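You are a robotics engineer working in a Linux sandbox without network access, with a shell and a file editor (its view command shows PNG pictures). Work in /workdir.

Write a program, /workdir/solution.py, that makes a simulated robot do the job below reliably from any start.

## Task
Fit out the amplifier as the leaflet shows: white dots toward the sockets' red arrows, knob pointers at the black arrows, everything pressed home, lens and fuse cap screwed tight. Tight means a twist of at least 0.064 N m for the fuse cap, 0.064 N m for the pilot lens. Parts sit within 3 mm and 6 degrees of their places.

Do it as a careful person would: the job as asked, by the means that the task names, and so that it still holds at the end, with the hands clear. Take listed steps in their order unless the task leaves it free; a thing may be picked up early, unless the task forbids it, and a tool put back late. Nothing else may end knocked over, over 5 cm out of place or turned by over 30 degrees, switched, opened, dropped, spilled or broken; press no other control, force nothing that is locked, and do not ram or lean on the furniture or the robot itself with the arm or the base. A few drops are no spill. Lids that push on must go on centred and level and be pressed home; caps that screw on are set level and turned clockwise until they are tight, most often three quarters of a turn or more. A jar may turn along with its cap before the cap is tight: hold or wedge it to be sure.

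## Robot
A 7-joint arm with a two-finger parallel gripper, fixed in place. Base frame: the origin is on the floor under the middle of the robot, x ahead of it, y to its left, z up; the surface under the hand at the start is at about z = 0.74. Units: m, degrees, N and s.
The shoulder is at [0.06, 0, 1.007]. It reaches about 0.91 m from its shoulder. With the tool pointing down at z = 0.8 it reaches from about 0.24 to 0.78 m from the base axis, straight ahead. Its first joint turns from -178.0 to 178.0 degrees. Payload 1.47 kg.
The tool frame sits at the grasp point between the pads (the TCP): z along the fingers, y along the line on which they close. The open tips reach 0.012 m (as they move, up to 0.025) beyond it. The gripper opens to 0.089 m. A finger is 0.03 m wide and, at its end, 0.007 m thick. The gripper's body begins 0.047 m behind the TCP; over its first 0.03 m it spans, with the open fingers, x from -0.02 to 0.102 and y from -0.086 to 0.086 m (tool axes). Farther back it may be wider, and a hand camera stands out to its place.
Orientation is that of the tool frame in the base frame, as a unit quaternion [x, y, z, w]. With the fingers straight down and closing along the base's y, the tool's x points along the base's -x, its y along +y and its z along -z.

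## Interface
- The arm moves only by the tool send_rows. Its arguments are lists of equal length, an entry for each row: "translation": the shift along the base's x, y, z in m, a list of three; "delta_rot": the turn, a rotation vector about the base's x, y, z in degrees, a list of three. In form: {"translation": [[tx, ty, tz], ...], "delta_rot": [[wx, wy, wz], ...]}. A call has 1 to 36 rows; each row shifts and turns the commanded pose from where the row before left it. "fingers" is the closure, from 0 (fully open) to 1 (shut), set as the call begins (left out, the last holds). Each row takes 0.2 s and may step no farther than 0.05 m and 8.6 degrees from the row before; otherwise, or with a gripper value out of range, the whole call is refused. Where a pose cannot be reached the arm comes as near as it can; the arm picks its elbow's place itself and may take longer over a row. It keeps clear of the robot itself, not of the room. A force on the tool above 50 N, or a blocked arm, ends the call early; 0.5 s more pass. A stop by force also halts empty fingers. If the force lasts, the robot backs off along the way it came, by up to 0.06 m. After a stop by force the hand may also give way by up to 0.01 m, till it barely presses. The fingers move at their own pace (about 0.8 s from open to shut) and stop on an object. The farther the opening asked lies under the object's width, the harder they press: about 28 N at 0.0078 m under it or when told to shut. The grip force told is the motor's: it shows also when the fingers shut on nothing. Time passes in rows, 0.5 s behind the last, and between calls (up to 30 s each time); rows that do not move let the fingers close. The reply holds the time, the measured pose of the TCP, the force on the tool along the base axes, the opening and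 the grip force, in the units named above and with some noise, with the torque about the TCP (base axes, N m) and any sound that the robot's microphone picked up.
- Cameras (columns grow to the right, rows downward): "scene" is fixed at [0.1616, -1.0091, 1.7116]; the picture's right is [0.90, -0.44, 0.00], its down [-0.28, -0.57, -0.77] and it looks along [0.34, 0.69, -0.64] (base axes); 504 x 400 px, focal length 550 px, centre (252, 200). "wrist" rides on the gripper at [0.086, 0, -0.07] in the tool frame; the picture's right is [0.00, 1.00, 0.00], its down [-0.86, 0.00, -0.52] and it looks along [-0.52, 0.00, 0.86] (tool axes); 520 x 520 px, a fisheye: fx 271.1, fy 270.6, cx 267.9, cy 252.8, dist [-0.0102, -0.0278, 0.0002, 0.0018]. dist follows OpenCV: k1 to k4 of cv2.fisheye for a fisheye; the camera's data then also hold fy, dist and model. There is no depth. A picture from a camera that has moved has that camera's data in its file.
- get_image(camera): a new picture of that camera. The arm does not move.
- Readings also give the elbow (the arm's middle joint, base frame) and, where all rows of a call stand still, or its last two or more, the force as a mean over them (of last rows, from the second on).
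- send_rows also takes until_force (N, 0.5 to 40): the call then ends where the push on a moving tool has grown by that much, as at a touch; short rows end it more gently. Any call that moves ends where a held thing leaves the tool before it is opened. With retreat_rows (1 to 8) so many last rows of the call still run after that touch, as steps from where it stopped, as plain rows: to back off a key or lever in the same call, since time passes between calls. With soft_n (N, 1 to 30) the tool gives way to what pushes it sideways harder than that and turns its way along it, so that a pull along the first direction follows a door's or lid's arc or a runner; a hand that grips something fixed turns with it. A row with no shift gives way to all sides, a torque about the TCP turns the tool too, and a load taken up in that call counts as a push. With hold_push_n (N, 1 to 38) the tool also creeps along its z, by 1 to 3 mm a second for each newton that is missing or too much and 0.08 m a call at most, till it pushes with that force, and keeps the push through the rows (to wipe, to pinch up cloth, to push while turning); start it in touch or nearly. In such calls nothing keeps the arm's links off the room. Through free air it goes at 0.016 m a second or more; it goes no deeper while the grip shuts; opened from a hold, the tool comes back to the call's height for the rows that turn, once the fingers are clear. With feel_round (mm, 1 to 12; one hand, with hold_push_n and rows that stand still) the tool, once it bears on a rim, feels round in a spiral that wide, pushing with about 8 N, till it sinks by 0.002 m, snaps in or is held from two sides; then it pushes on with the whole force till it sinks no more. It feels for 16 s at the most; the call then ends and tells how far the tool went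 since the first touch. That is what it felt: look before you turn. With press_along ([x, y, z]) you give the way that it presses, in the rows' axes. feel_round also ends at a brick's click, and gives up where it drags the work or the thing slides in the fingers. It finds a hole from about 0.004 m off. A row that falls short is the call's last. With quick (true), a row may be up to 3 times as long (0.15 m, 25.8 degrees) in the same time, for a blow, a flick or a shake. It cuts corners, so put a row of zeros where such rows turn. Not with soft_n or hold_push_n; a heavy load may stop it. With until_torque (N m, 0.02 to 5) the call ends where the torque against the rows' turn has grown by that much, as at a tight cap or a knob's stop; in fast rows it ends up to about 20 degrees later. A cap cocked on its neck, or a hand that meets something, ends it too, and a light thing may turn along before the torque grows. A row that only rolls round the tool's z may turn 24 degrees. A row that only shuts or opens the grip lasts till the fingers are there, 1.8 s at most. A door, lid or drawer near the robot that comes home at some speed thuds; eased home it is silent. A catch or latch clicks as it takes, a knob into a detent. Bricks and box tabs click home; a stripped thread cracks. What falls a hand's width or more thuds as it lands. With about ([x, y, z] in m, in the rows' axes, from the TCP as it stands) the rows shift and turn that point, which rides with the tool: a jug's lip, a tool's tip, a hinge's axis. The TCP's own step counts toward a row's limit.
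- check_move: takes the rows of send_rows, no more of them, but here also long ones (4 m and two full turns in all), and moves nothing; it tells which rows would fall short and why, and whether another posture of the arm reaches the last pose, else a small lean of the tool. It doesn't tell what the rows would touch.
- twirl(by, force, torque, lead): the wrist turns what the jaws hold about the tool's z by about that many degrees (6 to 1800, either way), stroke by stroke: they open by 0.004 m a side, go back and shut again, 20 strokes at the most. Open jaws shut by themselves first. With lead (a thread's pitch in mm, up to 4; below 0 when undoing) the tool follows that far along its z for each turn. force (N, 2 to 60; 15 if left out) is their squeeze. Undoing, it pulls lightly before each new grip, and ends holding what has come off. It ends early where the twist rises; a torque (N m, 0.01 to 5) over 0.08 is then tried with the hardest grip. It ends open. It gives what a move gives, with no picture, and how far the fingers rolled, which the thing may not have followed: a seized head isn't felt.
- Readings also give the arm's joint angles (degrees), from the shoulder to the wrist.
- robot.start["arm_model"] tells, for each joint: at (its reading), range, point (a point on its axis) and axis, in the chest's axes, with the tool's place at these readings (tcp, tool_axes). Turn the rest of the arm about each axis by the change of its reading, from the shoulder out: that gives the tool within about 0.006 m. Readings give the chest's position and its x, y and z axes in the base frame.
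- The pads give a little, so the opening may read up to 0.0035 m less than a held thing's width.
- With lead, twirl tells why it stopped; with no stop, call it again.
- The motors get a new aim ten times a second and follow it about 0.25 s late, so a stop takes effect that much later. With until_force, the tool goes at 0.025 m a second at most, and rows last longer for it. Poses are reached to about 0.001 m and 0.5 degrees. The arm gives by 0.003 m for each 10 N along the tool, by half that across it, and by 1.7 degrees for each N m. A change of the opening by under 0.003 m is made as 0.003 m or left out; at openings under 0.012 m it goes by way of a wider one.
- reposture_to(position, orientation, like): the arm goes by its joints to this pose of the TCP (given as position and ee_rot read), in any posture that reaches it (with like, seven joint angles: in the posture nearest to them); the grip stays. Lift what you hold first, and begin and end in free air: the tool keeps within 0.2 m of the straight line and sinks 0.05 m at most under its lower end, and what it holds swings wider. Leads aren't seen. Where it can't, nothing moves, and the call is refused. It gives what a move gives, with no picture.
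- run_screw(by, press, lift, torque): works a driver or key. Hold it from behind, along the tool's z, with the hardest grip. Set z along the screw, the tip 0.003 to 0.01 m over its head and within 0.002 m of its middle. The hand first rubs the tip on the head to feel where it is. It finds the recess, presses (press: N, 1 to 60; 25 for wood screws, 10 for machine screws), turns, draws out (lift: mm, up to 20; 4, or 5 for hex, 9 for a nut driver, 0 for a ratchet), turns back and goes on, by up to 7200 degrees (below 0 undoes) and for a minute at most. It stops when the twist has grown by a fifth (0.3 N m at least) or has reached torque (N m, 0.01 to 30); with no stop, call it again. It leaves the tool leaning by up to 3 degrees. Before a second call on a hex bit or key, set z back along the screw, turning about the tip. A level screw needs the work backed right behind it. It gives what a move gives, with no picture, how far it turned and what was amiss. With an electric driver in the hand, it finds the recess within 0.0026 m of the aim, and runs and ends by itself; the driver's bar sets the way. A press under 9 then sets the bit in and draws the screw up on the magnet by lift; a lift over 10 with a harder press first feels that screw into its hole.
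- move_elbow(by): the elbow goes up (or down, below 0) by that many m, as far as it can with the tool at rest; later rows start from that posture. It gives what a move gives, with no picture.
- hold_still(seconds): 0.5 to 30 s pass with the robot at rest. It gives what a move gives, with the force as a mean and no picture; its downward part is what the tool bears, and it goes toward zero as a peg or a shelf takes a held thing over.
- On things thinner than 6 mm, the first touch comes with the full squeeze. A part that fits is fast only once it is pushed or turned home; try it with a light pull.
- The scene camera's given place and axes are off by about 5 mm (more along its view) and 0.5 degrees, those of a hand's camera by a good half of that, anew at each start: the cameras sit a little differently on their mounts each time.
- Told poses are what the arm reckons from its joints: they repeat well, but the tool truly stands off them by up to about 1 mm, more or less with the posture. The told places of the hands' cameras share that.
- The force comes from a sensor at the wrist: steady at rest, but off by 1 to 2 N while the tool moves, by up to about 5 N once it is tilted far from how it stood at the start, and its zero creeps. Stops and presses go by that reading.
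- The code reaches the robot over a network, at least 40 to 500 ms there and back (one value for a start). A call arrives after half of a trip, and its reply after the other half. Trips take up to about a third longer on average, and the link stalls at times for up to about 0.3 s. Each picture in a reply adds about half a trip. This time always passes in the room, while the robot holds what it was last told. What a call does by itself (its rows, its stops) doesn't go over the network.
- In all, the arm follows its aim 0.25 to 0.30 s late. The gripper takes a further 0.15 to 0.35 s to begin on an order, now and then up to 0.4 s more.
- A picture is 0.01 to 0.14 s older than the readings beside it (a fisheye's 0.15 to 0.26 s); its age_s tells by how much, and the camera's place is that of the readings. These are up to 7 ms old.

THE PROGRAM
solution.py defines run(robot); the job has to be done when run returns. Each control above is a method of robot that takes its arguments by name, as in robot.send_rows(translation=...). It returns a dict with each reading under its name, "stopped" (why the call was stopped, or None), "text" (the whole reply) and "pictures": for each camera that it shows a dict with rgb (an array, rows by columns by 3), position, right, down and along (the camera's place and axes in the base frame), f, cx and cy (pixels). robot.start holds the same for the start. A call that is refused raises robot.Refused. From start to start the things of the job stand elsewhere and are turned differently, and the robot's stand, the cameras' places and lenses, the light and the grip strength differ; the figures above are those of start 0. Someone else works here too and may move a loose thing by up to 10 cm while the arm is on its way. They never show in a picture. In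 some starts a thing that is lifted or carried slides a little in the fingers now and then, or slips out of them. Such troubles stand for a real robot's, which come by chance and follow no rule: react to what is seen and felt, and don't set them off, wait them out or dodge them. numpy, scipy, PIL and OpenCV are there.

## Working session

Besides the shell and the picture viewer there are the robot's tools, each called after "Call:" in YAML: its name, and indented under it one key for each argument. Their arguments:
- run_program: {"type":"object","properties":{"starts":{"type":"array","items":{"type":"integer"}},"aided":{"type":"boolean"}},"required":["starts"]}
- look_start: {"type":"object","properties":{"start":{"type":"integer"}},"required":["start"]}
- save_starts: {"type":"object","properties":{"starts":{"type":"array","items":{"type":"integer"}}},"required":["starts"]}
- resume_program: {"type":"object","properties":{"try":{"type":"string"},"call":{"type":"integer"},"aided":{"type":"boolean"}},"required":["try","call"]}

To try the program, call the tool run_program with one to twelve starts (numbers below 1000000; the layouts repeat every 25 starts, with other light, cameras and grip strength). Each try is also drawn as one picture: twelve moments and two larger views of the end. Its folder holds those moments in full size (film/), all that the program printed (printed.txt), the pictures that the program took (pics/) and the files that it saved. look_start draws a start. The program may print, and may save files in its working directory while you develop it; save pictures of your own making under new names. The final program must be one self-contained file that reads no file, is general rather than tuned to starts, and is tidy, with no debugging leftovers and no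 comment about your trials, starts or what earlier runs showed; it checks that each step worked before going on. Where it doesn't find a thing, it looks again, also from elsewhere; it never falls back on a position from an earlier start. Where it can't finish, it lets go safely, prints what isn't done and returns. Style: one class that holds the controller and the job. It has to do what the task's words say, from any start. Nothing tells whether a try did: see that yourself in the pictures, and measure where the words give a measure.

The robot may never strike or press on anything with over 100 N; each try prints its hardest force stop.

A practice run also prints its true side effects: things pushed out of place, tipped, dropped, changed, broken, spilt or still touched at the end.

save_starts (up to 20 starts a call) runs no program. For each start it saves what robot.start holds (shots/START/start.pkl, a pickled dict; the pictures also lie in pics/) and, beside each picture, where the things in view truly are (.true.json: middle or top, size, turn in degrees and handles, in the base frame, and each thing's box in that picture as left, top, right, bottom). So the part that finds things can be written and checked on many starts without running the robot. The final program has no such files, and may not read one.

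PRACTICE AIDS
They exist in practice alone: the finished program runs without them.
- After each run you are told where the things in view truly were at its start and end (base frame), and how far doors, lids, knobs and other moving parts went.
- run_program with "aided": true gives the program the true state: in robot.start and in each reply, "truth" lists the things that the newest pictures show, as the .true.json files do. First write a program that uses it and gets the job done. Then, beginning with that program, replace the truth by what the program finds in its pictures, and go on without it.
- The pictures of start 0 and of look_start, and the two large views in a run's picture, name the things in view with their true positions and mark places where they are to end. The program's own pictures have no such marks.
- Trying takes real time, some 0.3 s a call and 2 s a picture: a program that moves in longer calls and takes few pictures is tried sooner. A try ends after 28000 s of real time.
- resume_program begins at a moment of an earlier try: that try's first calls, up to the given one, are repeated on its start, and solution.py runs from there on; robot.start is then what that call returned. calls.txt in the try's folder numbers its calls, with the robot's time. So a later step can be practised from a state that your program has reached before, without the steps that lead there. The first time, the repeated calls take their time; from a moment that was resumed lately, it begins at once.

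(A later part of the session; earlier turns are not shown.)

```bash
cd /workdir && cat src/00*.py src/10*.py src/20*.py
```

```text
"""Fits out the valve amplifier kit, step by step as its leaflet shows.

Lengths are in mm and angles in degrees; a pose is a 4 x 4 matrix in the robot's base frame.
The kit's own frame lies under the middle of the chassis, with x to its back and y to its left.
A part's own frame lies at its foot, with z along its axis.
"""
from types import SimpleNamespace

import cv2
import numpy as np
from scipy.optimize import least_squares
from scipy.spatial.transform import Rotation

X, Y, Z = np.eye(3)
STANDOFF = 50.0  # how far back the hand waits before it closes in on a part
WIDE_AIMS = ((-0.3, 0, 1), (0.1, 0, 1), (-0.25, 0.55, 1), (-0.25, -0.55, 1))
PROBES = [(1.7, 0), (-1.7, 0), (0, 1.4), (0, -1.4), (3.4, 0), (-3.4, 0), (1.7, 1.4), (-1.7, -1.4), (1.7, -1.4), (-1.7, 1.4),
          (5.1, 0), (-5.1, 0), (6.8, 0), (-6.8, 0)]  # where to try for a hole: along the pads and across them
TIGHT = 0.095  # the twist, in N m, to which the lens and the fuse cap are screwed
LEAD = 1.5  # how far they sink in a turn
HOP = 3.0  # the forfeit for laying a part down and taking it anew


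# ---------------------------------------------------------------------------------- geometry

def unit(v):
    v = np.asarray(v, float)
    return v / (np.linalg.norm(v, axis=-1, keepdims=True) + 1e-12)


def pose(p=(0, 0, 0), rot=np.eye(3)):
    p, rot = np.asarray(p, float), np.asarray(rot, float)
    out = np.zeros(np.broadcast_shapes(p.shape[:-1], rot.shape[:-2]) + (4, 4))
    out[..., :3, :3], out[..., :3, 3], out[..., 3, 3] = rot, p, 1
    return out


def turn(axis, degrees=1.0):
    """The pose, or poses, of a turn about an axis through the origin."""
    vector = np.asarray(axis, float) * np.asarray(degrees, float)[..., None]
    rot = Rotation.from_rotvec(vector.reshape(-1, 3), degrees=True).as_matrix()
    return pose(rot=rot.reshape(vector.shape + (3,)))


def along(p, axis, side=X):
    """The pose at p with its z along the axis and its x as near to the side as can be."""
    z = unit(axis)
    y = unit(np.cross(z, np.asarray(side) + 1e-6 * np.array([1, 2, 3])))
    return pose(p, np.stack(np.broadcast_arrays(np.cross(y, z), y, z), -1))


def apply(frame, points):
    points = np.asarray(points, float)
    if points.ndim == 1:
        return frame[..., :3, :3] @ points + frame[..., :3, 3]
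    return points @ np.swapaxes(frame[..., :3, :3], -1, -2) + frame[..., None, :3, 3]


def invert(frame):
    rot = np.swapaxes(frame[..., :3, :3], -1, -2)
    return pose(-(rot @ frame[..., :3, 3:])[..., 0], rot)


def heading(v):
    return np.degrees(np.arctan2(v[..., 1], v[..., 0]))


def level(degrees):
    a = np.radians(degrees)
    return np.stack([np.cos(a), np.sin(a), np.zeros_like(a)], -1)


def lean(v):
    return np.degrees(np.arccos(np.clip(unit(v)[..., 2], -1, 1)))


def wrap(degrees):
    return (degrees + 180) % 360 - 180


def grid(*axes):
    return [a.ravel() for a in np.meshgrid(*[np.asarray(a, float) for a in axes], indexing="ij")]


def box(x0, x1, y0, y1, z0, z1):
    """A solid is a pose and its half sizes: three for a box, radius and half length for a cylinder."""
    return pose(((x0 + x1) / 2, (y0 + y1) / 2, (z0 + z1) / 2)), np.array([x1 - x0, y1 - y0, z1 - z0]) / 2


def cylinder(x, y, radius, z0, z1):
    return pose((x, y, (z0 + z1) / 2)), np.array([radius, (z1 - z0) / 2])


def placed(frame, solids):
    return [(frame @ at, half) for at, half in solids]


def distance(points, solids, limit=30.0):
    """Signed distance of points (..., 3) from the nearest solid, up to the limit."""
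    flat = points.reshape(-1, 3).astype(np.float32)
    out = np.full(len(flat), limit, np.float32)
    low, high = flat.min(0), flat.max(0)
    for at, half in solids:
        reach = np.abs(at[:3, :3]) @ (half if len(half) == 3 else half[[0, 0, 1]]) + limit
        a, b = at[:3, 3] - reach, at[:3, 3] + reach
        if (a > high).any() or (b < low).any():
            continue
        near = np.flatnonzero((flat[:, 2] < b[2]) & (flat[:, 0] > a[0]) & (flat[:, 0] < b[0])
                              & (flat[:, 1] > a[1]) & (flat[:, 1] < b[1]))
        local = ((flat[near] - at[:3, 3]) @ at[:3, :3]).T
        if len(half) == 2:
            local = np.stack([np.hypot(local[0], local[1]), local[2]])
        over = np.abs(local) - half[:, None]
        gap = np.sqrt((np.maximum(over, 0) ** 2).sum(0)) + np.minimum(over.max(0), 0)
        out[near] = np.minimum(out[near], gap)
    return out.reshape(points.shape[:-1])


def clearance(frames, balls, solids, limit=20.0):
    """The least gap between the solids and balls (x, y, z, radius) that ride on each of the frames."""
    gaps = distance(apply(frames, balls[:, :3]), solids, limit + balls[:, 3].max()) - balls[:, 3]
    return np.minimum(gaps.min(-1), limit)


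# ---------------------------------------------------------------------------------- the arm

LINKS = np.array([[0, 0, 0], [0, 0, 293], [52.5, 0, 0], [-77.5, 0, 342.5], [0, 0, 0], [-76, 0, 97], [0, 0, 149.8]])
JOINT_LOW = np.array([-170, -110, -170, 29, -168, -90, -168])
JOINT_HIGH = np.array([170, 112, 170, 175, 168, 160, 168])
HALF_TURN = turn(Z, 180)


def forward(shoulder, joints):
    """The tool's pose and the places of the seven joints."""
    frame, places = pose(shoulder), []
    for i, link in enumerate(LINKS):
        frame = frame @ turn(Y if i % 2 else Z, joints[..., i])
        places.append(frame[..., :3, 3])
        frame = frame @ pose(link)
    return frame @ HALF_TURN, np.stack(places, -2)


def arm_plane(shoulder, tools, roll):
    """For given angles of the last joint: the first, second and fourth joint and the wrist's axis."""
    c, s = np.cos(roll)[..., None], np.sin(roll)[..., None]
    x, y, z, p = (tools[..., :3, i] for i in range(4))
    wrist = p - shoulder - (LINKS[5, 2] + LINKS[6, 2]) * z - LINKS[5, 0] * (s * y - c * x)
    upper, fore = 1j * LINKS[2, 0] + LINKS[1, 2], 1j * LINKS[3, 0] + LINKS[3, 2]
    goal = 1j * np.hypot(wrist[..., 0], wrist[..., 1]) + wrist[..., 2]
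    bend = (abs(goal) ** 2 - abs(upper) ** 2 - abs(fore) ** 2) / (2 * abs(upper) * abs(fore))
    elbow = np.arccos(np.clip(bend, -1, 1)) + np.angle(upper / fore)
    pitch = np.angle(goal / (upper + fore * np.exp(1j * elbow)))
    swing = np.arctan2(wrist[..., 1], wrist[..., 0])
    axis = -s * x - c * y
    ahead = axis[..., 0] * np.cos(swing) + axis[..., 1] * np.sin(swing)
    return swing, pitch, elbow, axis, ahead * np.sin(pitch + elbow) + axis[..., 2] * np.cos(pitch + elbow)


def inverse(shoulder, tools):
    """All postures with the elbow up that reach the tool poses, and the pose that each belongs to."""
    rolls = np.radians(np.linspace(JOINT_LOW[6], JOINT_HIGH[6], 29))
    skew = arm_plane(shoulder, tools[:, None], rolls)[4]
    which, step = np.nonzero(skew[:, :-1] * skew[:, 1:] <= 0)
    tools, low, high, sign = tools[which], rolls[step], rolls[step + 1], np.sign(skew[which, step])
    for _ in range(12):
        roll = (low + high) / 2
        swing, pitch, elbow, axis, skew = arm_plane(shoulder, tools, roll)
        low, high = np.where(skew * sign > 0, roll, low), np.where(skew * sign > 0, high, roll)
    fore = (turn(Z, np.degrees(swing)) @ turn(Y, np.degrees(pitch + elbow)))[:, :3, :3]
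    axis, z = np.einsum("nij,ni->nj", fore, axis), np.einsum("nij,ni->nj", fore, tools[:, :3, 2])
    twist = np.arctan2(-axis[:, 0], axis[:, 1])
    nod = np.arctan2(z[:, 0] * np.cos(twist) + z[:, 1] * np.sin(twist), z[:, 2])
    joints = np.degrees(np.stack([swing, pitch, 0 * swing, elbow, twist, nod, roll], -1))
    good = ((joints > JOINT_LOW) & (joints < JOINT_HIGH)).all(1) & (np.abs(joints[:, 5]) > 14)
    return joints[good], which[good]


def arm_balls(places):
    """Centres and radii of balls that cover the arm from its elbow to its flange."""
    fore = [places[..., 3, :] + t * (places[..., 5, :] - places[..., 3, :]) for t in np.linspace(0, 1, 6)]
    wrist = [places[..., 5, :] + t * (places[..., 6, :] - places[..., 5, :]) for t in (0.3, 0.6)]
    return np.stack(fore + wrist, -2), np.array([85, 90, 85, 80, 80, 80, 75, 60])


def fingertips(opening):
    """How far the tips reach beyond the grasp point."""
    return np.sqrt(55 ** 2 - (opening / 2 - 9) ** 2) - 30.3


def hand_balls(opening):
    """Balls (x, y, z, radius) in the tool frame that cover the fingers, the gripper and the camera."""
    inner, tip = opening / 2, fingertips(opening)
    crank = np.arcsin((inner - 9) / 55) + 0.42
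    finger = [(x, inner + 3.5, tip - back, 3.5) for x in (-12, -4, 4, 12) for back in (3, 10)]
    finger += [(x, inner + 3.5, tip - back, 3.5) for x in (-12, 12) for back in (17, 24, 32)]
    finger += [(x, inner + 7.5, tip - back, 6.5) for x in (-3, 3) for back in (15, 25, 35)]
    finger += [(x, inner + 10, tip - 44, 8) for x in (-8, 8)] + [(0, inner + 18, tip - 49, 10), (0, inner + 26, tip - 59, 10)]
    finger += [(0, 35 + length * np.sin(crank), length * np.cos(crank) - 90.7, 9.5) for length in (22, 36, 50)]
    body = [(x, y, -56, 11) for x in (-14, 14) for y in (-39, -20, 0, 20, 39)]
    body += [(0, y, z, r) for y in (-28, 0, 28) for z, r in ((-74, 27), (-97, 30))]
    body += [(0, y, -122, 36) for y in (-12, 12)] + [(0, 0, -150, 43), (0, 0, -178, 56), (0, -44, -158, 12)]
    body += [(x, y, z, 11) for x, z in ((-33, -88), (-46, -88), (-46, -106)) for y in (-8, 8)]
    body += [(90, 0, -80, 22), (68, 0, -105, 12), (52, 0, -120, 12)]
    return np.array(finger + [(x, -y, z, r) for x, y, z, r in finger] + body)


# ---------------------------------------------------------------------------------- pictures

def project(view, points):
    """Pixel columns and rows of points in a view."""
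    local = (points - view.pose[:3, 3]) @ view.pose[:3, :3]
    x, y, z = local[..., 0], local[..., 1], local[..., 2]
    if view.dist is None:
        scale = 1 / np.maximum(z, 1e-3)
    else:
        r = np.hypot(x, y) + 1e-9
        t = np.minimum(np.arctan2(r, z), 1.6)
        k, t2 = view.dist, t * t
        scale = t * (1 + t2 * (k[0] + t2 * (k[1] + t2 * (k[2] + t2 * k[3])))) / r
    return np.stack([view.fx * x * scale + view.cx, view.fy * y * scale + view.cy], -1)


def sample(image, pixels):
    """An image's values at pixels (..., 2); zero outside of it."""
    count = pixels.size // 2
    flat = np.zeros((-(-count // 1024) * 1024, 2), np.float32)
    flat[:count] = pixels.reshape(-1, 2)
    values = cv2.remap(image, flat.reshape(-1, 1024, 2), None, cv2.INTER_LINEAR)
    return values.reshape(len(flat), -1)[:count].reshape(pixels.shape[:-1] + image.shape[2:])


def plan_view(frame, half_x, half_y, step):
    """A raster of points in a frame's x-y plane, with rows along x and columns along y."""
    x, y = np.meshgrid(np.arange(-half_x, half_x + 1e-6, step), np.arange(-half_y, half_y + 1e-6, step), indexing="ij")
    return apply(frame, np.stack([x, y, 0 * x], -1))


def pixel_rays(view, step):
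    """The directions in which every step-th pixel of a view looks."""
    rows, columns = np.mgrid[:view.rgb.shape[0]:step, :view.rgb.shape[1]:step] + (step - 1) / 2
    x, y = (columns - view.cx) / view.fx, (rows - view.cy) / view.fy
    r = np.hypot(x, y) + 1e-9
    t = np.arctan(r) if view.dist is None else r
    for _ in range(0 if view.dist is None else 5):
        t = r / (1 + np.polyval([*view.dist[::-1], 0], t * t))
    return np.stack([x / r * np.sin(t), y / r * np.sin(t), np.cos(t)], -1) @ view.pose[:3, :3].T


def cast(origin, rays, solids):
    """How far each ray goes till it meets a solid, and which one that is."""
    flat = rays.reshape(-1, 3).astype(np.float32)
    depth, which = np.full(len(flat), 5000, np.float32), np.full(len(flat), -1)
    for index, (at, half) in enumerate(solids):
        offset, size = at[:3, 3] - origin, np.linalg.norm(half)
        span = np.linalg.norm(offset)
        near = np.flatnonzero(flat @ offset >= (np.sqrt(span ** 2 - size ** 2) if span > size else -span))
        o, d = -offset @ at[:3, :3], flat[near] @ at[:3, :3] + 1e-9
        faces = 3 if len(half) == 3 else 1
        walls = [(side * half[-faces:] - o[-faces:]) / d[:, -faces:] for side in (-1, 1)]
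        enter, leave = np.minimum(*walls).max(1), np.maximum(*walls).min(1)
        if len(half) == 2:
            a, b = (d[:, :2] ** 2).sum(1), d[:, :2] @ o[:2]
            root = np.sqrt(np.maximum(b * b - a * (o[:2] @ o[:2] - half[0] ** 2), 0))
            enter, leave = np.maximum(enter, (-b - root) / a), np.minimum(leave, (root - b) / a)
        hit = (enter < leave) & (enter > 0) & (enter < depth[near])
        depth[near[hit]], which[near[hit]] = enter[hit], index
    return depth.reshape(rays.shape[:-1]), which.reshape(rays.shape[:-1])


# ---------------------------------------------------------------------------------- the kit

TABLE, BOARD, PLATE, SOCKET_TOP = 740.0, 748.0, 804.0, 818.6
PANEL = (-90.05, -44.2, -153.0, 153.0)
SOCKETS = [(62, -32), (62, 32), (-8, 125), (-8, 62), (-8, -46), (-8, -100)]
BUSHES = [(-8, -11), (-8, -135)]
SHAFTS = [(-64, 120), (-64, 65), (-64, 10)]
LAMP, HOLDER = (-64, -55), (-64, -118)
RINGS = [(60, 225), (60, 300), (135, 225), (-10, -225), (60, -225), (135, -225)]
POSTS = [(13, -305), (137, -305)]
FUSE_STAND = (-75, -210)
STANDS = {"guard": pose((75, -305, BOARD)), "fuse": pose((*FUSE_STAND, BOARD + 1))}
VALVE_FOOT = 805.5

GROUND = [box(-1500, 1500, -1500, 1500, 600, TABLE), box(-110, 190, -350, 350, 700, BOARD)]
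HOLDERS = ([cylinder(x, y, 14.5, BOARD, 762) for x, y in RINGS] + [cylinder(x, y, 7.5, BOARD, 774) for x, y in POSTS]
           + [cylinder(*FUSE_STAND, 7.5, BOARD, 760)])
CHASSIS = [box(-95, 95, -160, 160, BOARD, PLATE),
           box(50, 76, 75, 147, PLATE, 871), box(50, 76, -147, -75, PLATE, 871),
           box(37, 89, 83, 139, PLATE, 863), box(37, 89, -139, -83, PLATE, 863)]
FITTINGS = ([cylinder(x, y, 17.3, PLATE, SOCKET_TOP) for x, y in SOCKETS]
            + [cylinder(x, y, 7.5, PLATE, 817) for x, y in BUSHES] + [cylinder(x, y, 3.2, PLATE, 821) for x, y in SHAFTS]
            + [cylinder(*LAMP, 6.5, PLATE, 819), cylinder(*HOLDER, 6.5, PLATE, 824)])
LEAFLET = [(pose((321, -267, 867)) @ turn(Y, 35.8), np.array([10, 229, 165])), box(300, 412, -496, -38, TABLE, 850)]
SHIRT = [cylinder(320, 130, 92, TABLE, 812), cylinder(245, 160, 44, TABLE, 775), cylinder(320, 55, 46, TABLE, 790)]
SURROUNDINGS = LEAFLET + SHIRT + [box(-115, 85, 518, 950, TABLE, 1005), box(110, 360, 570, 950, TABLE, 830)]
LABEL = box(-108, -93, 238, 344, BOARD, BOARD + 0.3)
LEADS = box(105, 420, 392, 640, TABLE, TABLE + 4)
TABLE_TOP = (-365, 425, -605, 900)
REGIONS = [((20, 0, 0), (360, 590)), ((0, 0, 0), (95, 160))]  # where parts are sought: round the chassis and on it
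SURVEYS = [[(-110, 0), (-110, 290), (160, 290), (170, 0), (150, -280), (-110, -280)],
           [(-200, 130), (-170, 430), (120, 430), (200, 140), (130, -140), (60, -430), (-200, -410), (-200, -140)]]
```

```bash
cd /workdir && cat src/22*.py src/24*.py src/30*.py
```

```text
# Colours as seen against a neutral table: mean and spread of log brightness, log red/green and log blue/green.
COLOURS = {
    "table": [(0.00, 0.00, 0.00, 0.08, 0.014, 0.016), (-0.25, 0.005, -0.015, 0.20, 0.018, 0.022)],
    "board": [(-0.58, 0.18, -0.15, 0.13, 0.02, 0.025), (-0.95, 0.19, -0.16, 0.27, 0.028, 0.038)],
    "plate": [(-0.66, -0.10, 0.12, 0.30, 0.03, 0.03), (-1.45, 0.04, -0.02, 0.25, 0.06, 0.06)],
    "gold": [(0.07, 0.06, -0.15, 0.20, 0.025, 0.04), (0.25, 0.01, -0.07, 0.10, 0.025, 0.06)],
    "white": [(0.12, 0.01, 0.01, 0.14, 0.02, 0.025), (-0.40, 0.04, -0.02, 0.35, 0.035, 0.04)],
    "red": [(-0.90, 1.20, 0.01, 0.22, 0.25, 0.06), (-0.50, 0.72, 0.02, 0.22, 0.24, 0.05)],
    "wine": [(-1.67, 1.30, 0.12, 0.30, 0.35, 0.08), (-1.40, 0.35, 0.03, 0.45, 0.20, 0.07)],
    "rust": [(-1.00, 0.49, -0.37, 0.27, 0.07, 0.08), (-0.67, 0.34, -0.18, 0.23, 0.07, 0.07)],
    "blue": [(-0.82, -0.34, 0.36, 0.55, 0.14, 0.09), (-0.93, -0.59, 0.51, 0.35, 0.10, 0.06)],
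    "black": [(-1.10, 0.02, 0.015, 0.33, 0.028, 0.032), (-1.50, 0.08, -0.045, 0.33, 0.045, 0.05)],
    "dark": [(-2.60, 0.00, 0.00, 0.50, 0.08, 0.08), (-1.50, 0.02, 0.00, 0.45, 0.045, 0.05)],
    "grey": [(-0.68, 0.01, 0.02, 0.30, 0.025, 0.03), (-1.08, 0.08, -0.05, 0.27, 0.045, 0.045)],
    "metal": [(0.00, 0.00, 0.03, 0.28, 0.02, 0.028), (-0.48, 0.05, -0.02, 0.20, 0.045, 0.045)],
    "chrome": [(-0.22, 0.01, 0.01, 0.28, 0.03, 0.03), (-0.80, 0.15, -0.09, 0.28, 0.06, 0.08)],
    "cream": [(0.12, 0.04, -0.07, 0.10, 0.015, 0.025), (-0.20, 0.06, -0.10, 0.22, 0.022, 0.03)],
}
MATERIALS = ["red", "rust", "blue", "wine", "black", "dark", "grey", "metal", "chrome", "cream", "white", "any"]


def round_kind(name, count, key, bands, outline):
    """A part that is round about its axis.

    A band (z0, r0, z1, r1, material) is a strip of its coloured surface, listed from the foot's middle outward
    and up; the outline's corners (z, r) give its silhouette and, as cylinders, the room that it takes.
    """
    height, radius = outline[-1][0], max(r for _, r in outline)
    pitch, spots, edges = max(radius / 3.6, 2), [], []
    for z0, r0, z1, r1, material in bands:
        length = np.hypot(z1 - z0, r1 - r0)
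        rows = max(1, round(length / pitch))
        for t in (np.arange(rows) + 0.5) / rows:
            z, r = z0 + t * (z1 - z0), r0 + t * (r1 - r0)
            count_round = 2 * max(2, round(np.pi * r / pitch))
            for out in level((np.arange(count_round) + 0.5) * 360 / count_round):
                normal = ((z1 - z0) * out - (r1 - r0) * Z) / length
                if out[0] > 0 or r0 != r1:
                    area = 2 * np.pi * r * length / rows / count_round
                    spots.append((*(r * out + z * Z), *normal, area, MATERIALS.index(material)))
    for (z0, r0), (z1, r1) in zip(outline, outline[1:]):
        length = np.hypot(z1 - z0, r1 - r0)
        if z1 - z0 > 0.9 * length > 0 and r0 > 0.7 * radius:
            rows = max(1, round(length / 6))
            edges += [(0, side * (r0 + t * (r1 - r0)), z0 + t * (z1 - z0), 0, side * (r1 - r0) / length, 1,
                       1, 0, 0, 1, 0, 0, length / rows) for t in (np.arange(rows) + 0.5) / rows for side in (-1, 1)]
    for z0, r0, z1, r1, _ in bands:
        if r0 == r1 > 0.7 * radius:
            edges += [(*(r0 * out + z * Z), *np.cross(Z, out), *out, 0, 0, end, np.pi * r0 / 8)
                      for z, end in ((z0, -1), (z1, 1)) for out in level(np.arange(11.0, 360, 22.5))]
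    solids = [cylinder(0, 0, max(r0, r1), z0, z1) for (z0, r0), (z1, r1) in zip(outline, outline[1:]) if z1 > z0]
    stations = [(z0 + t * (z1 - z0), r0 + t * (r1 - r0)) for (z0, r0), (z1, r1) in zip(outline, outline[1:])
                if z1 > z0 for t in np.linspace(0, 1, 2 + int((z1 - z0) / 14))]
    skin = np.array([r * out + z * Z for z, r in stations for out in level(np.arange(0.0, 360, 45))])
    return SimpleNamespace(name=name, count=count, key=key, round=True, keyed=outline[0][1] < radius / 2, standing=None,
                           height=height, radius=radius, show=min(1.3 * radius, 28), least=0.4, dot=22,
                           spots=np.array(spots), edges=np.array(edges), solids=solids, skin=skin)


def valve_kind(name, count, colour, base, glass, anode):
    (shoulder, radius), (top, crown) = glass[-2:]
    bands = [(4, 9, base[0] - 1, 9, "any"), (base[0], 10, base[0], 15.3, colour), (base[0], 15.3, base[1], 15.3, colour),
             (anode[0], 6, anode[1], 6, "grey"), (shoulder, radius - 1, top - 2, crown + 1, "grey"), (top - 2, crown + 1, top, 0, "grey")]
    return round_kind(name, count, colour, bands, [(0, 4), (3, 4), (3, 10), (base[0], 10), (base[0], 15.3), (base[1], 15.3)] + glass)


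def collar(kind, bands):
    """The well coloured bands round a valve's white dot, as a kind of their own."""
    kind.collar = round_kind(kind.name, 0, kind.key, bands, [(z, r) for z0, r, z1, _, _ in bands for z in (z0, z1)])


def standing_shield():
    """A standing shield's side mirrors the table; its lid with the dark hole is what shows."""
    kind = round_kind("shield", 0, "dark", [(0, 19.5, 77, 19.5, "any"), (78, 19, 78, 7.5, "metal"), (78, 5, 78, 0, "dark")],
                      [(0, 19.5), (78, 19.5)])
    kind.spots = kind.spots[kind.spots[:, 5] > 0.5]
    kind.spots[:, 6] *= np.where(kind.spots[:, 7] == MATERIALS.index("dark"), 8, 0.4)
    hole = [(*(5.8 * out + 78 * Z), *np.cross(Z, out), *Z, *Z, 8) for out in level(np.arange(0.0, 360, 22.5))]
    kind.edges, kind.show = np.vstack([kind.edges[kind.edges[:, 2] > 40], hole]), 78
    return kind


def guard_kind():
    def rod(a, b, width, material="black"):
        length = np.linalg.norm(np.subtract(b, a))
        rows = round(length / 9)
        return [(*(a + t * np.subtract(b, a)), 0, 0, 0, width * length / rows, MATERIALS.index(material))
                for t in (np.arange(rows) + 0.5) / rows]

    spots, edges = [], []
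    for side in (-1, 1):
        for dx, dy in ((2.6, 0), (-2.6, 0), (0, 2.6), (0, -2.6)):
            spots += rod((62 * side + dx, dy, 0), (62 * side + dx, dy, 99), 4)
        spots += rod((-52, 21 * side, 52), (52, 21 * side, 52), 4) + rod((-67, 21 * side, 100), (67, 21 * side, 100), 4)
        for x in range(-50, 51, 10):
            spots += rod((x, 21 * side, 54), (x, 21 * side, 99), 1.5)
        edges += [(x, 22 * side, 101, 1, 0, 0, 0, 0, 1, 0, side, 0, 8) for x in range(-64, 65, 8)]
        edges += [(68 * side, y, 101, 0, 1, 0, 0, 0, 1, side, 0, 0, 6) for y in range(-18, 19, 6)]
    spots += [(x, y, 101, 0, 0, 1, 100, MATERIALS.index("grey")) for x in range(-63, 64, 9) for y in (-17, -6, 6, 17)]
    solids = [cylinder(x, 0, 4, 0, 99) for x in (-62, 62)] + [box(-68, 68, -22, 22, 98, 101), box(-52, 52, -22, 22, 50, 99)]
    skin = [(x, 0, z) for x in (-62, 62) for z in range(0, 99, 11)] + [
        (x, y, z) for y in (-22, 22) for z, end in ((50, 52), (67, 52), (84, 52), (101, 68)) for x in np.linspace(-end, end, 9)]
    return SimpleNamespace(name="guard", count=1, key="black", round=False, keyed=False, standing=None,
                           height=101, radius=70, show=28, least=0.4,
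                           spots=np.array(spots), edges=np.array(edges), solids=solids, skin=np.array(skin, float))


GUARD = guard_kind()
RECTIFIER = valve_kind("rectifier", 1, "rust", (12, 32), [(32, 15), (50, 18.5), (82, 18.5), (88, 17.5), (99, 8)], (40, 81))
PREAMP = valve_kind("preamp valve", 2, "red", (13, 33.5), [(33.5, 14), (60, 14), (70, 7)], (41, 52))
POWER = valve_kind("power valve", 2, "black", (13, 33.5), [(33.5, 14.8), (80, 14.6), (90, 7)], (41, 73))
CAPACITOR = round_kind("capacitor", 1, "blue", [
    (4, 9, 12, 9, "any"), (13, 10, 13, 15.3, "black"), (13, 15.3, 24.5, 15.3, "black"), (24.5, 16.4, 80, 16.4, "blue"),
    (80, 16.4, 80, 13, "blue"), (80, 13, 80, 0, "metal")],
    [(0, 4), (3, 4), (3, 10), (13, 10), (13, 15.3), (24.5, 15.3), (24.5, 16.4), (80, 16.4)])
SHIELD = round_kind("shield", 2, "metal", [
    (0, 0, 0, 18, "grey"), (0, 19.5, 77, 19.5, "metal"), (78, 19, 78, 5, "metal"), (78, 4, 78, 0, "dark")], [(0, 19.5), (78, 19.5)])
KNOB = round_kind("knob", 3, "cream", [
    (0, 0, 0, 11.6, "cream"), (0, 11.6, 17, 11.6, "cream"), (17, 11.6, 17, 0, "cream")], [(0, 11.6), (17, 11.6)])
CAP = round_kind("fuse cap", 1, "black", [
    (0, 0, 0, 10.4, "black"), (0, 10.4, 23, 10.4, "black"), (24, 10.4, 24, 5.5, "black"), (24, 5, 24, 0, "white")],
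    [(0, 10.4), (24, 10.4)])
LENS = round_kind("lens", 1, "red", [
    (0, 0, 0, 7, "wine"), (0, 7.5, 0, 10.4, "metal"), (0, 10.4, 12, 10.4, "chrome"), (12, 10.4, 12, 8.6, "metal"),
    (12, 8.6, 17, 6, "red"), (17, 6, 19, 0, "red")], [(0, 10.4), (12, 10.4), (12, 8.6), (17, 6), (19, 2)])
FUSE = round_kind("fuse", 1, "metal", [
    (0, 3, 6, 3, "chrome"), (6, 2.8, 26, 2.8, "any"), (26, 3, 32, 3, "chrome"), (32, 3, 32, 0, "metal")], [(0, 3), (32, 3)])
SHIELD.standing, SHIELD.least, KNOB.least, CAPACITOR.dot = standing_shield(), 0.3, 0.3, 19
collar(RECTIFIER, [(13, 15.3, 31, 15.3, "rust")])
collar(PREAMP, [(14, 15.3, 32.5, 15.3, "red")])
collar(POWER, [(14, 15.3, 32.5, 15.3, "black")])
collar(CAPACITOR, [(14, 15.3, 24.5, 15.3, "black"), (24.5, 16.4, 50, 16.4, "blue")])
KINDS = [GUARD, CAPACITOR, PREAMP, RECTIFIER, SHIELD, KNOB, POWER, CAP, LENS, FUSE]



def middle(kind, at):
    return apply(at, kind.height / 2 * Z)


def upturned(kind, at):
    """The pose of a part that lies in the same place with its ends swapped."""
    return at @ pose(kind.height * Z) @ turn(X, 180)


def find_holds(kind, width, frame, marks, enough, anchors, pitches, pads):
    """Tool poses in a part's frame that close the fingers along a frame's y, their widths and their forfeits.

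    The marks in that frame's x-z plane are where the pads can bear; so many of them are enough for a firm hold.
    An anchor comes to lie on the pads so far aside of their middle and so deep behind their tips.
    """
    anchor, pitch, flip, pad = grid(range(len(anchors)), pitches, (0, 180), range(len(pads)))
    corner = np.where(np.sin(np.radians(2 * pitch + 1)) * (90 - flip) > 0, 1, -1)
    side, depth = np.array(pads)[pad.astype(int)].T
    tip = fingertips(width)
    tools = (pose(np.array(anchors)[anchor.astype(int)]) @ turn(Y, 180 + pitch) @ turn(Z, flip)
             @ pose(np.stack([-corner * side, 0 * side, depth - tip], -1)))
    x, _, z = np.moveaxis(apply(invert(tools), marks), -1, 0)
    bearing = np.clip(np.min([15 - np.abs(x), tip - z - width / 25, z - tip + 36], 0) / min(4, width / 4), 0, 1)
    firm = bearing.sum(1) / enough
    tools = frame @ tools
    lever = np.linalg.norm(apply(tools, (0, 0, tip - 10)) - 0.55 * kind.height * Z, axis=1)
    forfeits = (4 * np.maximum(1 - firm, 0) + lever / 70 + np.abs(side) / 25 + np.maximum(5 - depth, 0) * (width > 10)
                + 2 * np.maximum(-clearance(tools, hand_balls(width), kind.solids) - 0.8, 0))
    keep = (firm > 0.55) & (clearance(tools, hand_balls(kind.opening), kind.solids) > 1) & (
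        (side == 0) | (pitch % 90 > 0) | ((pitch == 0) & (kind in (CAP, LENS))))
    return tools[keep], np.full(keep.sum(), width), forfeits[keep]


def grips(rolls, *found):
    """A set of holds, and the turns of the part that leave it as it is."""
    holds, widths, forfeits = (np.concatenate(column) for column in zip(*found))
    return SimpleNamespace(rolls=rolls, holds=holds, widths=widths, forfeits=forfeits)


def resting(kind, turns):
    """The poses in which a part, turned so, rests on a floor with its middle over the origin."""
    poses = turns @ pose(-kind.height / 2 * Z)
    return pose(-apply(poses, kind.skin)[..., 2].min(-1)[..., None] * Z) @ poses


def set_handling(kind, width, barrel, anchors, tilt):
    """Adds to a round kind the poses in which it lies and the ways to hold it.

    The usual holds are firm ones on its barrel. The spare ones, shallow or near its ends, get it out of tight places.
    """
    def holds(across, span, enough, anchors, pitches, pads):
        return find_holds(kind, across, np.eye(4), np.arange(*span, 1.0)[:, None] * Z, enough, np.outer(anchors, Z), pitches, pads)

    kind.opening, kind.anchors, kind.width = width + (8 if width > 10 else 12), anchors, width
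    pads = PADS + [(-7, 7), (-10, 5), (0, 5)] * (kind.height < 30) + [(0, 2), (13, 1.5)] * (width < 10)
    enough = min(19, 0.65 * (barrel[1] - barrel[0]))
    kind.usual = grips(turn(Z, np.arange(0, 360, 15)), holds(width, barrel, enough, anchors, np.arange(0, 181, 15), pads))
    kind.spare = grips(turn(Z, np.arange(0, 360, 7.5)), *(
        holds(across, span, 0.55 * enough, np.arange(span[0] - 7, span[1] + 8, 6), np.arange(30, 151, 15), SPARE_PADS)
        for across, span in [(width, barrel)] + [(30.6, (13, 33))] * (kind in (RECTIFIER, PREAMP))))
    kind.rests = resting(kind, turn(Z, np.arange(0, 360, 30)) @ turn(Y, -tilt))
    if kind in (KNOB, CAP, LENS):
        kind.rests = pose(7 * Z) @ kind.rests  # so that a finger's corner may reach below them


def set_guard_handling(kind):
    """The guard is held across its barred sides, or between its top and its lower rails."""
    def holds(step, pads):
        x, z = grid(np.arange(-50, 51, 5), np.arange(52, 101, 4))
        sides = find_holds(kind, 44, np.eye(4), np.stack([x, 0 * x, z], -1), 20,
                           [(x, 0, z) for x in np.arange(-40, 41, 4 * step) for z in (76, 88)], np.arange(-120, 121, 15), pads)
        x, z = grid(np.arange(-51, 52), (-21, 21))
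        rails = find_holds(kind, 51, pose((0, 0, 75.5)) @ turn(X, 90), np.stack([x, 0 * x, z], -1), 19,
                           [(x, 0, z) for x in np.arange(-30, 31, 3 * step) for z in (-18, 18)], np.arange(0, 360, 15), pads)
        return grips(turn(Z, np.array([0, 180])), sides, rails)

    kind.opening = 60
    kind.usual, kind.spare = holds(5, PADS), holds(2, [(0, 5), (0, 20), (10, 4)])
    kind.rests = resting(kind, (turn(Z, np.arange(0, 360, 30))[:, None] @ np.array([turn(X, 90), turn(Y, 90)])).reshape(-1, 4, 4))


PADS, SPARE_PADS = [(0, 8), (0, 14), (7, 7), (10, 5)], [(0, 3.5), (0, 5), (0, 8), (10, 4)]
set_handling(RECTIFIER, 37, (50, 85), (62, 72), 86)
set_handling(CAPACITOR, 32.8, (25, 80), (38, 52, 66), 90)
set_handling(PREAMP, 28, (34, 61), (40, 50), 93)
set_handling(POWER, 29.6, (14, 81), (30, 52, 68), 91)
set_handling(SHIELD, 39, (0, 78), (20, 42, 64), 90)
set_handling(KNOB, 23.2, (0, 17), (6, 10.5, 13), 90)
set_handling(CAP, 20.8, (0, 24), (12, 17), 90)
set_handling(LENS, 20.8, (0, 12), (6, 9.8), 75)
set_handling(FUSE, 6, (14, 32), (27,), 90)
set_guard_handling(GUARD)


class AmplifierJob:
    """The controller and the job."""

    def __init__(self, robot):
        self.robot = robot
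        self.reading = robot.start
        self.shoulder = 1000 * np.array(robot.start["chest position"]) + [60, 0, 0]
        self.aim = self.tool()
        self.opening = 1000 * robot.start["grip_width"]
        self.mount = invert(self.tool()) @ self.camera_pose(robot.start["pictures"]["wrist"])
        self.eye = np.eye(4)
        self.bench = self.amp = None
        self.parts = [SimpleNamespace(kind=kind, at=None, last=None, fitted=False, nudges=[], failed=[], doubts=[])
                      for kind in KINDS for _ in range(kind.count)]
        self.bare = np.zeros((0, 3))
        self.white = np.full(3, 180.0)
        self.held = self.in_hand = self.held_width = self.hop = None
        self.heard = set()
        self.load = np.zeros((0, 4))

    # ------------------------------------------------------------------------------ readings and moves

    def tool(self):
        return pose(1000 * np.array(self.reading["position"]), Rotation.from_quat(self.reading["ee_rot"]).as_matrix())

    def joints(self):
        return np.array(self.reading["joint angles"], float)

    def width(self):
        return 1000 * self.reading["grip_width"]

    def note(self, reading):
        """Keeps a reply and the sounds in it; tells whether its call was stopped on the way."""
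        self.reading = reading
        for line in reading["text"].splitlines():
            if line.startswith("heard"):
                self.heard.update(sound for sound in ("snap", "pop") if sound in line)
        return bool(reading["stopped"])

    def rest(self, seconds=0.5):
        self.note(self.robot.hold_still(seconds=seconds))
        return np.array(self.reading["force"])

    def move(self, goal, step=20.0, still=0, **options):
        """Goes straight to the goal; tells whether the call was stopped on the way."""
        shift = (goal - self.aim)[:3, 3]
        rotation = Rotation.from_matrix(goal[:3, :3] @ self.aim[:3, :3].T).as_rotvec(degrees=True)
        count = int(np.clip(np.ceil(max(np.linalg.norm(shift) / step, np.linalg.norm(rotation) / 6)), 1, 36 - still))
        shares = np.minimum(np.arange(1, count + still + 1) / count, 1)
        return self.follow(pose(self.aim[:3, 3] + np.outer(shares, shift), turn(rotation, shares)[:, :3, :3] @ self.aim[:3, :3]), **options)

    def follow(self, path, **options):
        """Goes through a list of poses, one to a row, in whole tenths of a mm and of a degree; tells whether it was stopped."""
        shifts, turns, aim = [], [], self.aim
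        for goal in path:
            shifts.append(np.round((goal - aim)[:3, 3], 1))
            turns.append(np.round(Rotation.from_matrix(goal[:3, :3] @ aim[:3, :3].T).as_rotvec(degrees=True), 1))
            aim = pose(aim[:3, 3] + shifts[-1], turn(turns[-1])[:3, :3] @ aim[:3, :3])
        stopped = self.note(self.robot.send_rows(
            translation=np.round(np.array(shifts) / 1000, 4).tolist(), delta_rot=np.array(turns).tolist(), **options))
        self.aim = self.tool() if stopped or "hold_push_n" in options else aim
        return stopped

    def shift(self, by, **options):
        return self.move(pose(by) @ self.aim, **options)

    def grip(self, opening):
        opening = float(np.clip(opening, 0, 89))
        self.move(self.aim, fingers=1 - opening / 89)
        self.opening = max(opening, min(self.width(), 89))

    # ------------------------------------------------------------------------------ planning

    def part_solids(self, *without):
        return [solid for part in self.parts if part.at is not None and not any(part is other for other in without)
                for solid in placed(part.at, part.kind.solids)]

    def solids(self, *without):
        """Everything that the arm could hit."""
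        fixed = placed(self.bench, GROUND + HOLDERS + SURROUNDINGS) + placed(self.amp, CHASSIS + FITTINGS)
        return fixed + self.part_solids(*without)

    def arm_gap(self, joints, solids, limit=20.0):
        centres, radii = arm_balls(forward(self.shoulder, joints)[1])
        return np.minimum((distance(centres, solids, limit + radii.max()) - radii).min(-1), limit)

    def postures(self, tools, solids):
        """For each tool pose the handiest posture that keeps the arm clear, and how unhandy it is."""
        joints, which = inverse(self.shoulder, tools)
        best, effort = np.zeros((len(tools), 7)), np.full(len(tools), np.inf)
        if len(joints):
            slack = np.minimum(joints - JOINT_LOW, JOINT_HIGH - joints)
            cost = (np.abs(joints - self.joints()).max(1) / 300 + (joints[:, 4] / 100) ** 2 + (joints[:, 5] < 0)
                    + np.maximum(1 - slack / 15, 0).sum(1) + np.maximum(1 - np.abs(joints[:, 5]) / 35, 0) * 2)
            cost[self.arm_gap(joints, solids) < 3] = np.inf
            order = np.argsort(-cost)
            best[which[order]], effort[which[order]] = joints[order], cost[order]
        return best, effort

    def path_gap(self, start, end, solids):
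        steps = np.linspace(start, end, int(np.abs(end - start).max() / 1.5) + 3)
        balls = np.vstack([hand_balls(self.opening), self.load])
        return np.minimum(clearance(forward(self.shoulder, steps)[0], balls, solids), self.arm_gap(steps, solids))

    def exits(self, joints):
        """Ways up from a posture, by the upper arm or first with the tool alone: a forfeit and the postures on the way."""
        tool, rise = forward(self.shoulder, joints)[0], np.eye(7)[1]
        ways = [(0, [])] + [(lift, [joints - lift * rise]) for lift in (5, 10, 16, 24, 36)]
        for other in inverse(self.shoulder, np.array([pose(70 * Z) @ tool, tool @ pose(-70 * Z)]))[0]:
            if np.abs(other - joints).max() < 35:
                ways += [(20, [other])] + [(25 + lift, [other, other - lift * rise]) for lift in (10, 24)]
        return ways

    def route(self, goal, solids):
        """Postures that lead to the goal clear of the solids, low ones before high ones."""
        start, best, arrivals = self.joints(), (-np.inf, None), self.exits(goal)
        needed = min(12.0, *(self.path_gap(end, end, solids)[0] - 0.5 for end in (start, goal)))
        ways = [(max(a, b) + 0.3 * (a + b), up + down[::-1] + [goal]) for a, up in self.exits(start) for b, down in arrivals]
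        for _, stops in sorted(ways, key=lambda way: way[0]):
            gaps = np.concatenate([self.path_gap(a, b, solids) for a, b in zip([start] + stops, stops)])
            wanted = np.minimum(19.0, needed + np.minimum(np.arange(len(gaps)), np.arange(len(gaps))[::-1]))
            margin = (gaps - wanted).min()
            if margin >= 0:
                return stops
            if margin > best[0] and gaps.min() > min(needed, 2.0):
                best = margin, stops
        if best[1] is None:
            raise RuntimeError("no clear way for the arm")
        return best[1]

    def swing(self, goal, depth=0):
        """One move by the joints, in halves where it would stray from the straight line."""
        start = self.joints()
        path = forward(self.shoulder, np.linspace(start, goal, 15))[0]
        points = path[:, :3, 3]
        direct = (np.linalg.norm(points - np.linspace(points[0], points[-1], 15), axis=1).max() < 120
                  and points[:, 2].min() > points[[0, -1], 2].min() - 30)
        if direct or depth > 2:
            try:
                stopped = self.note(self.robot.reposture_to(
                    position=(points[-1] / 1000).tolist(), like=goal.tolist(),
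                    orientation=Rotation.from_matrix(path[-1, :3, :3]).as_quat().tolist()))
            except self.robot.Refused as refusal:
                if depth > 2:
                    raise RuntimeError(f"the arm refused a move: {refusal}")
            else:
                self.aim = self.tool() if stopped else path[-1]
                if stopped:
                    raise RuntimeError(f"a move was stopped: {self.reading['stopped']}")
                return
        self.swing((start + goal) / 2, depth + 1)
        self.swing(goal, depth + 1)

    def travel(self, goal, solids):
        for stop in self.route(goal, solids):
            self.swing(stop)
```

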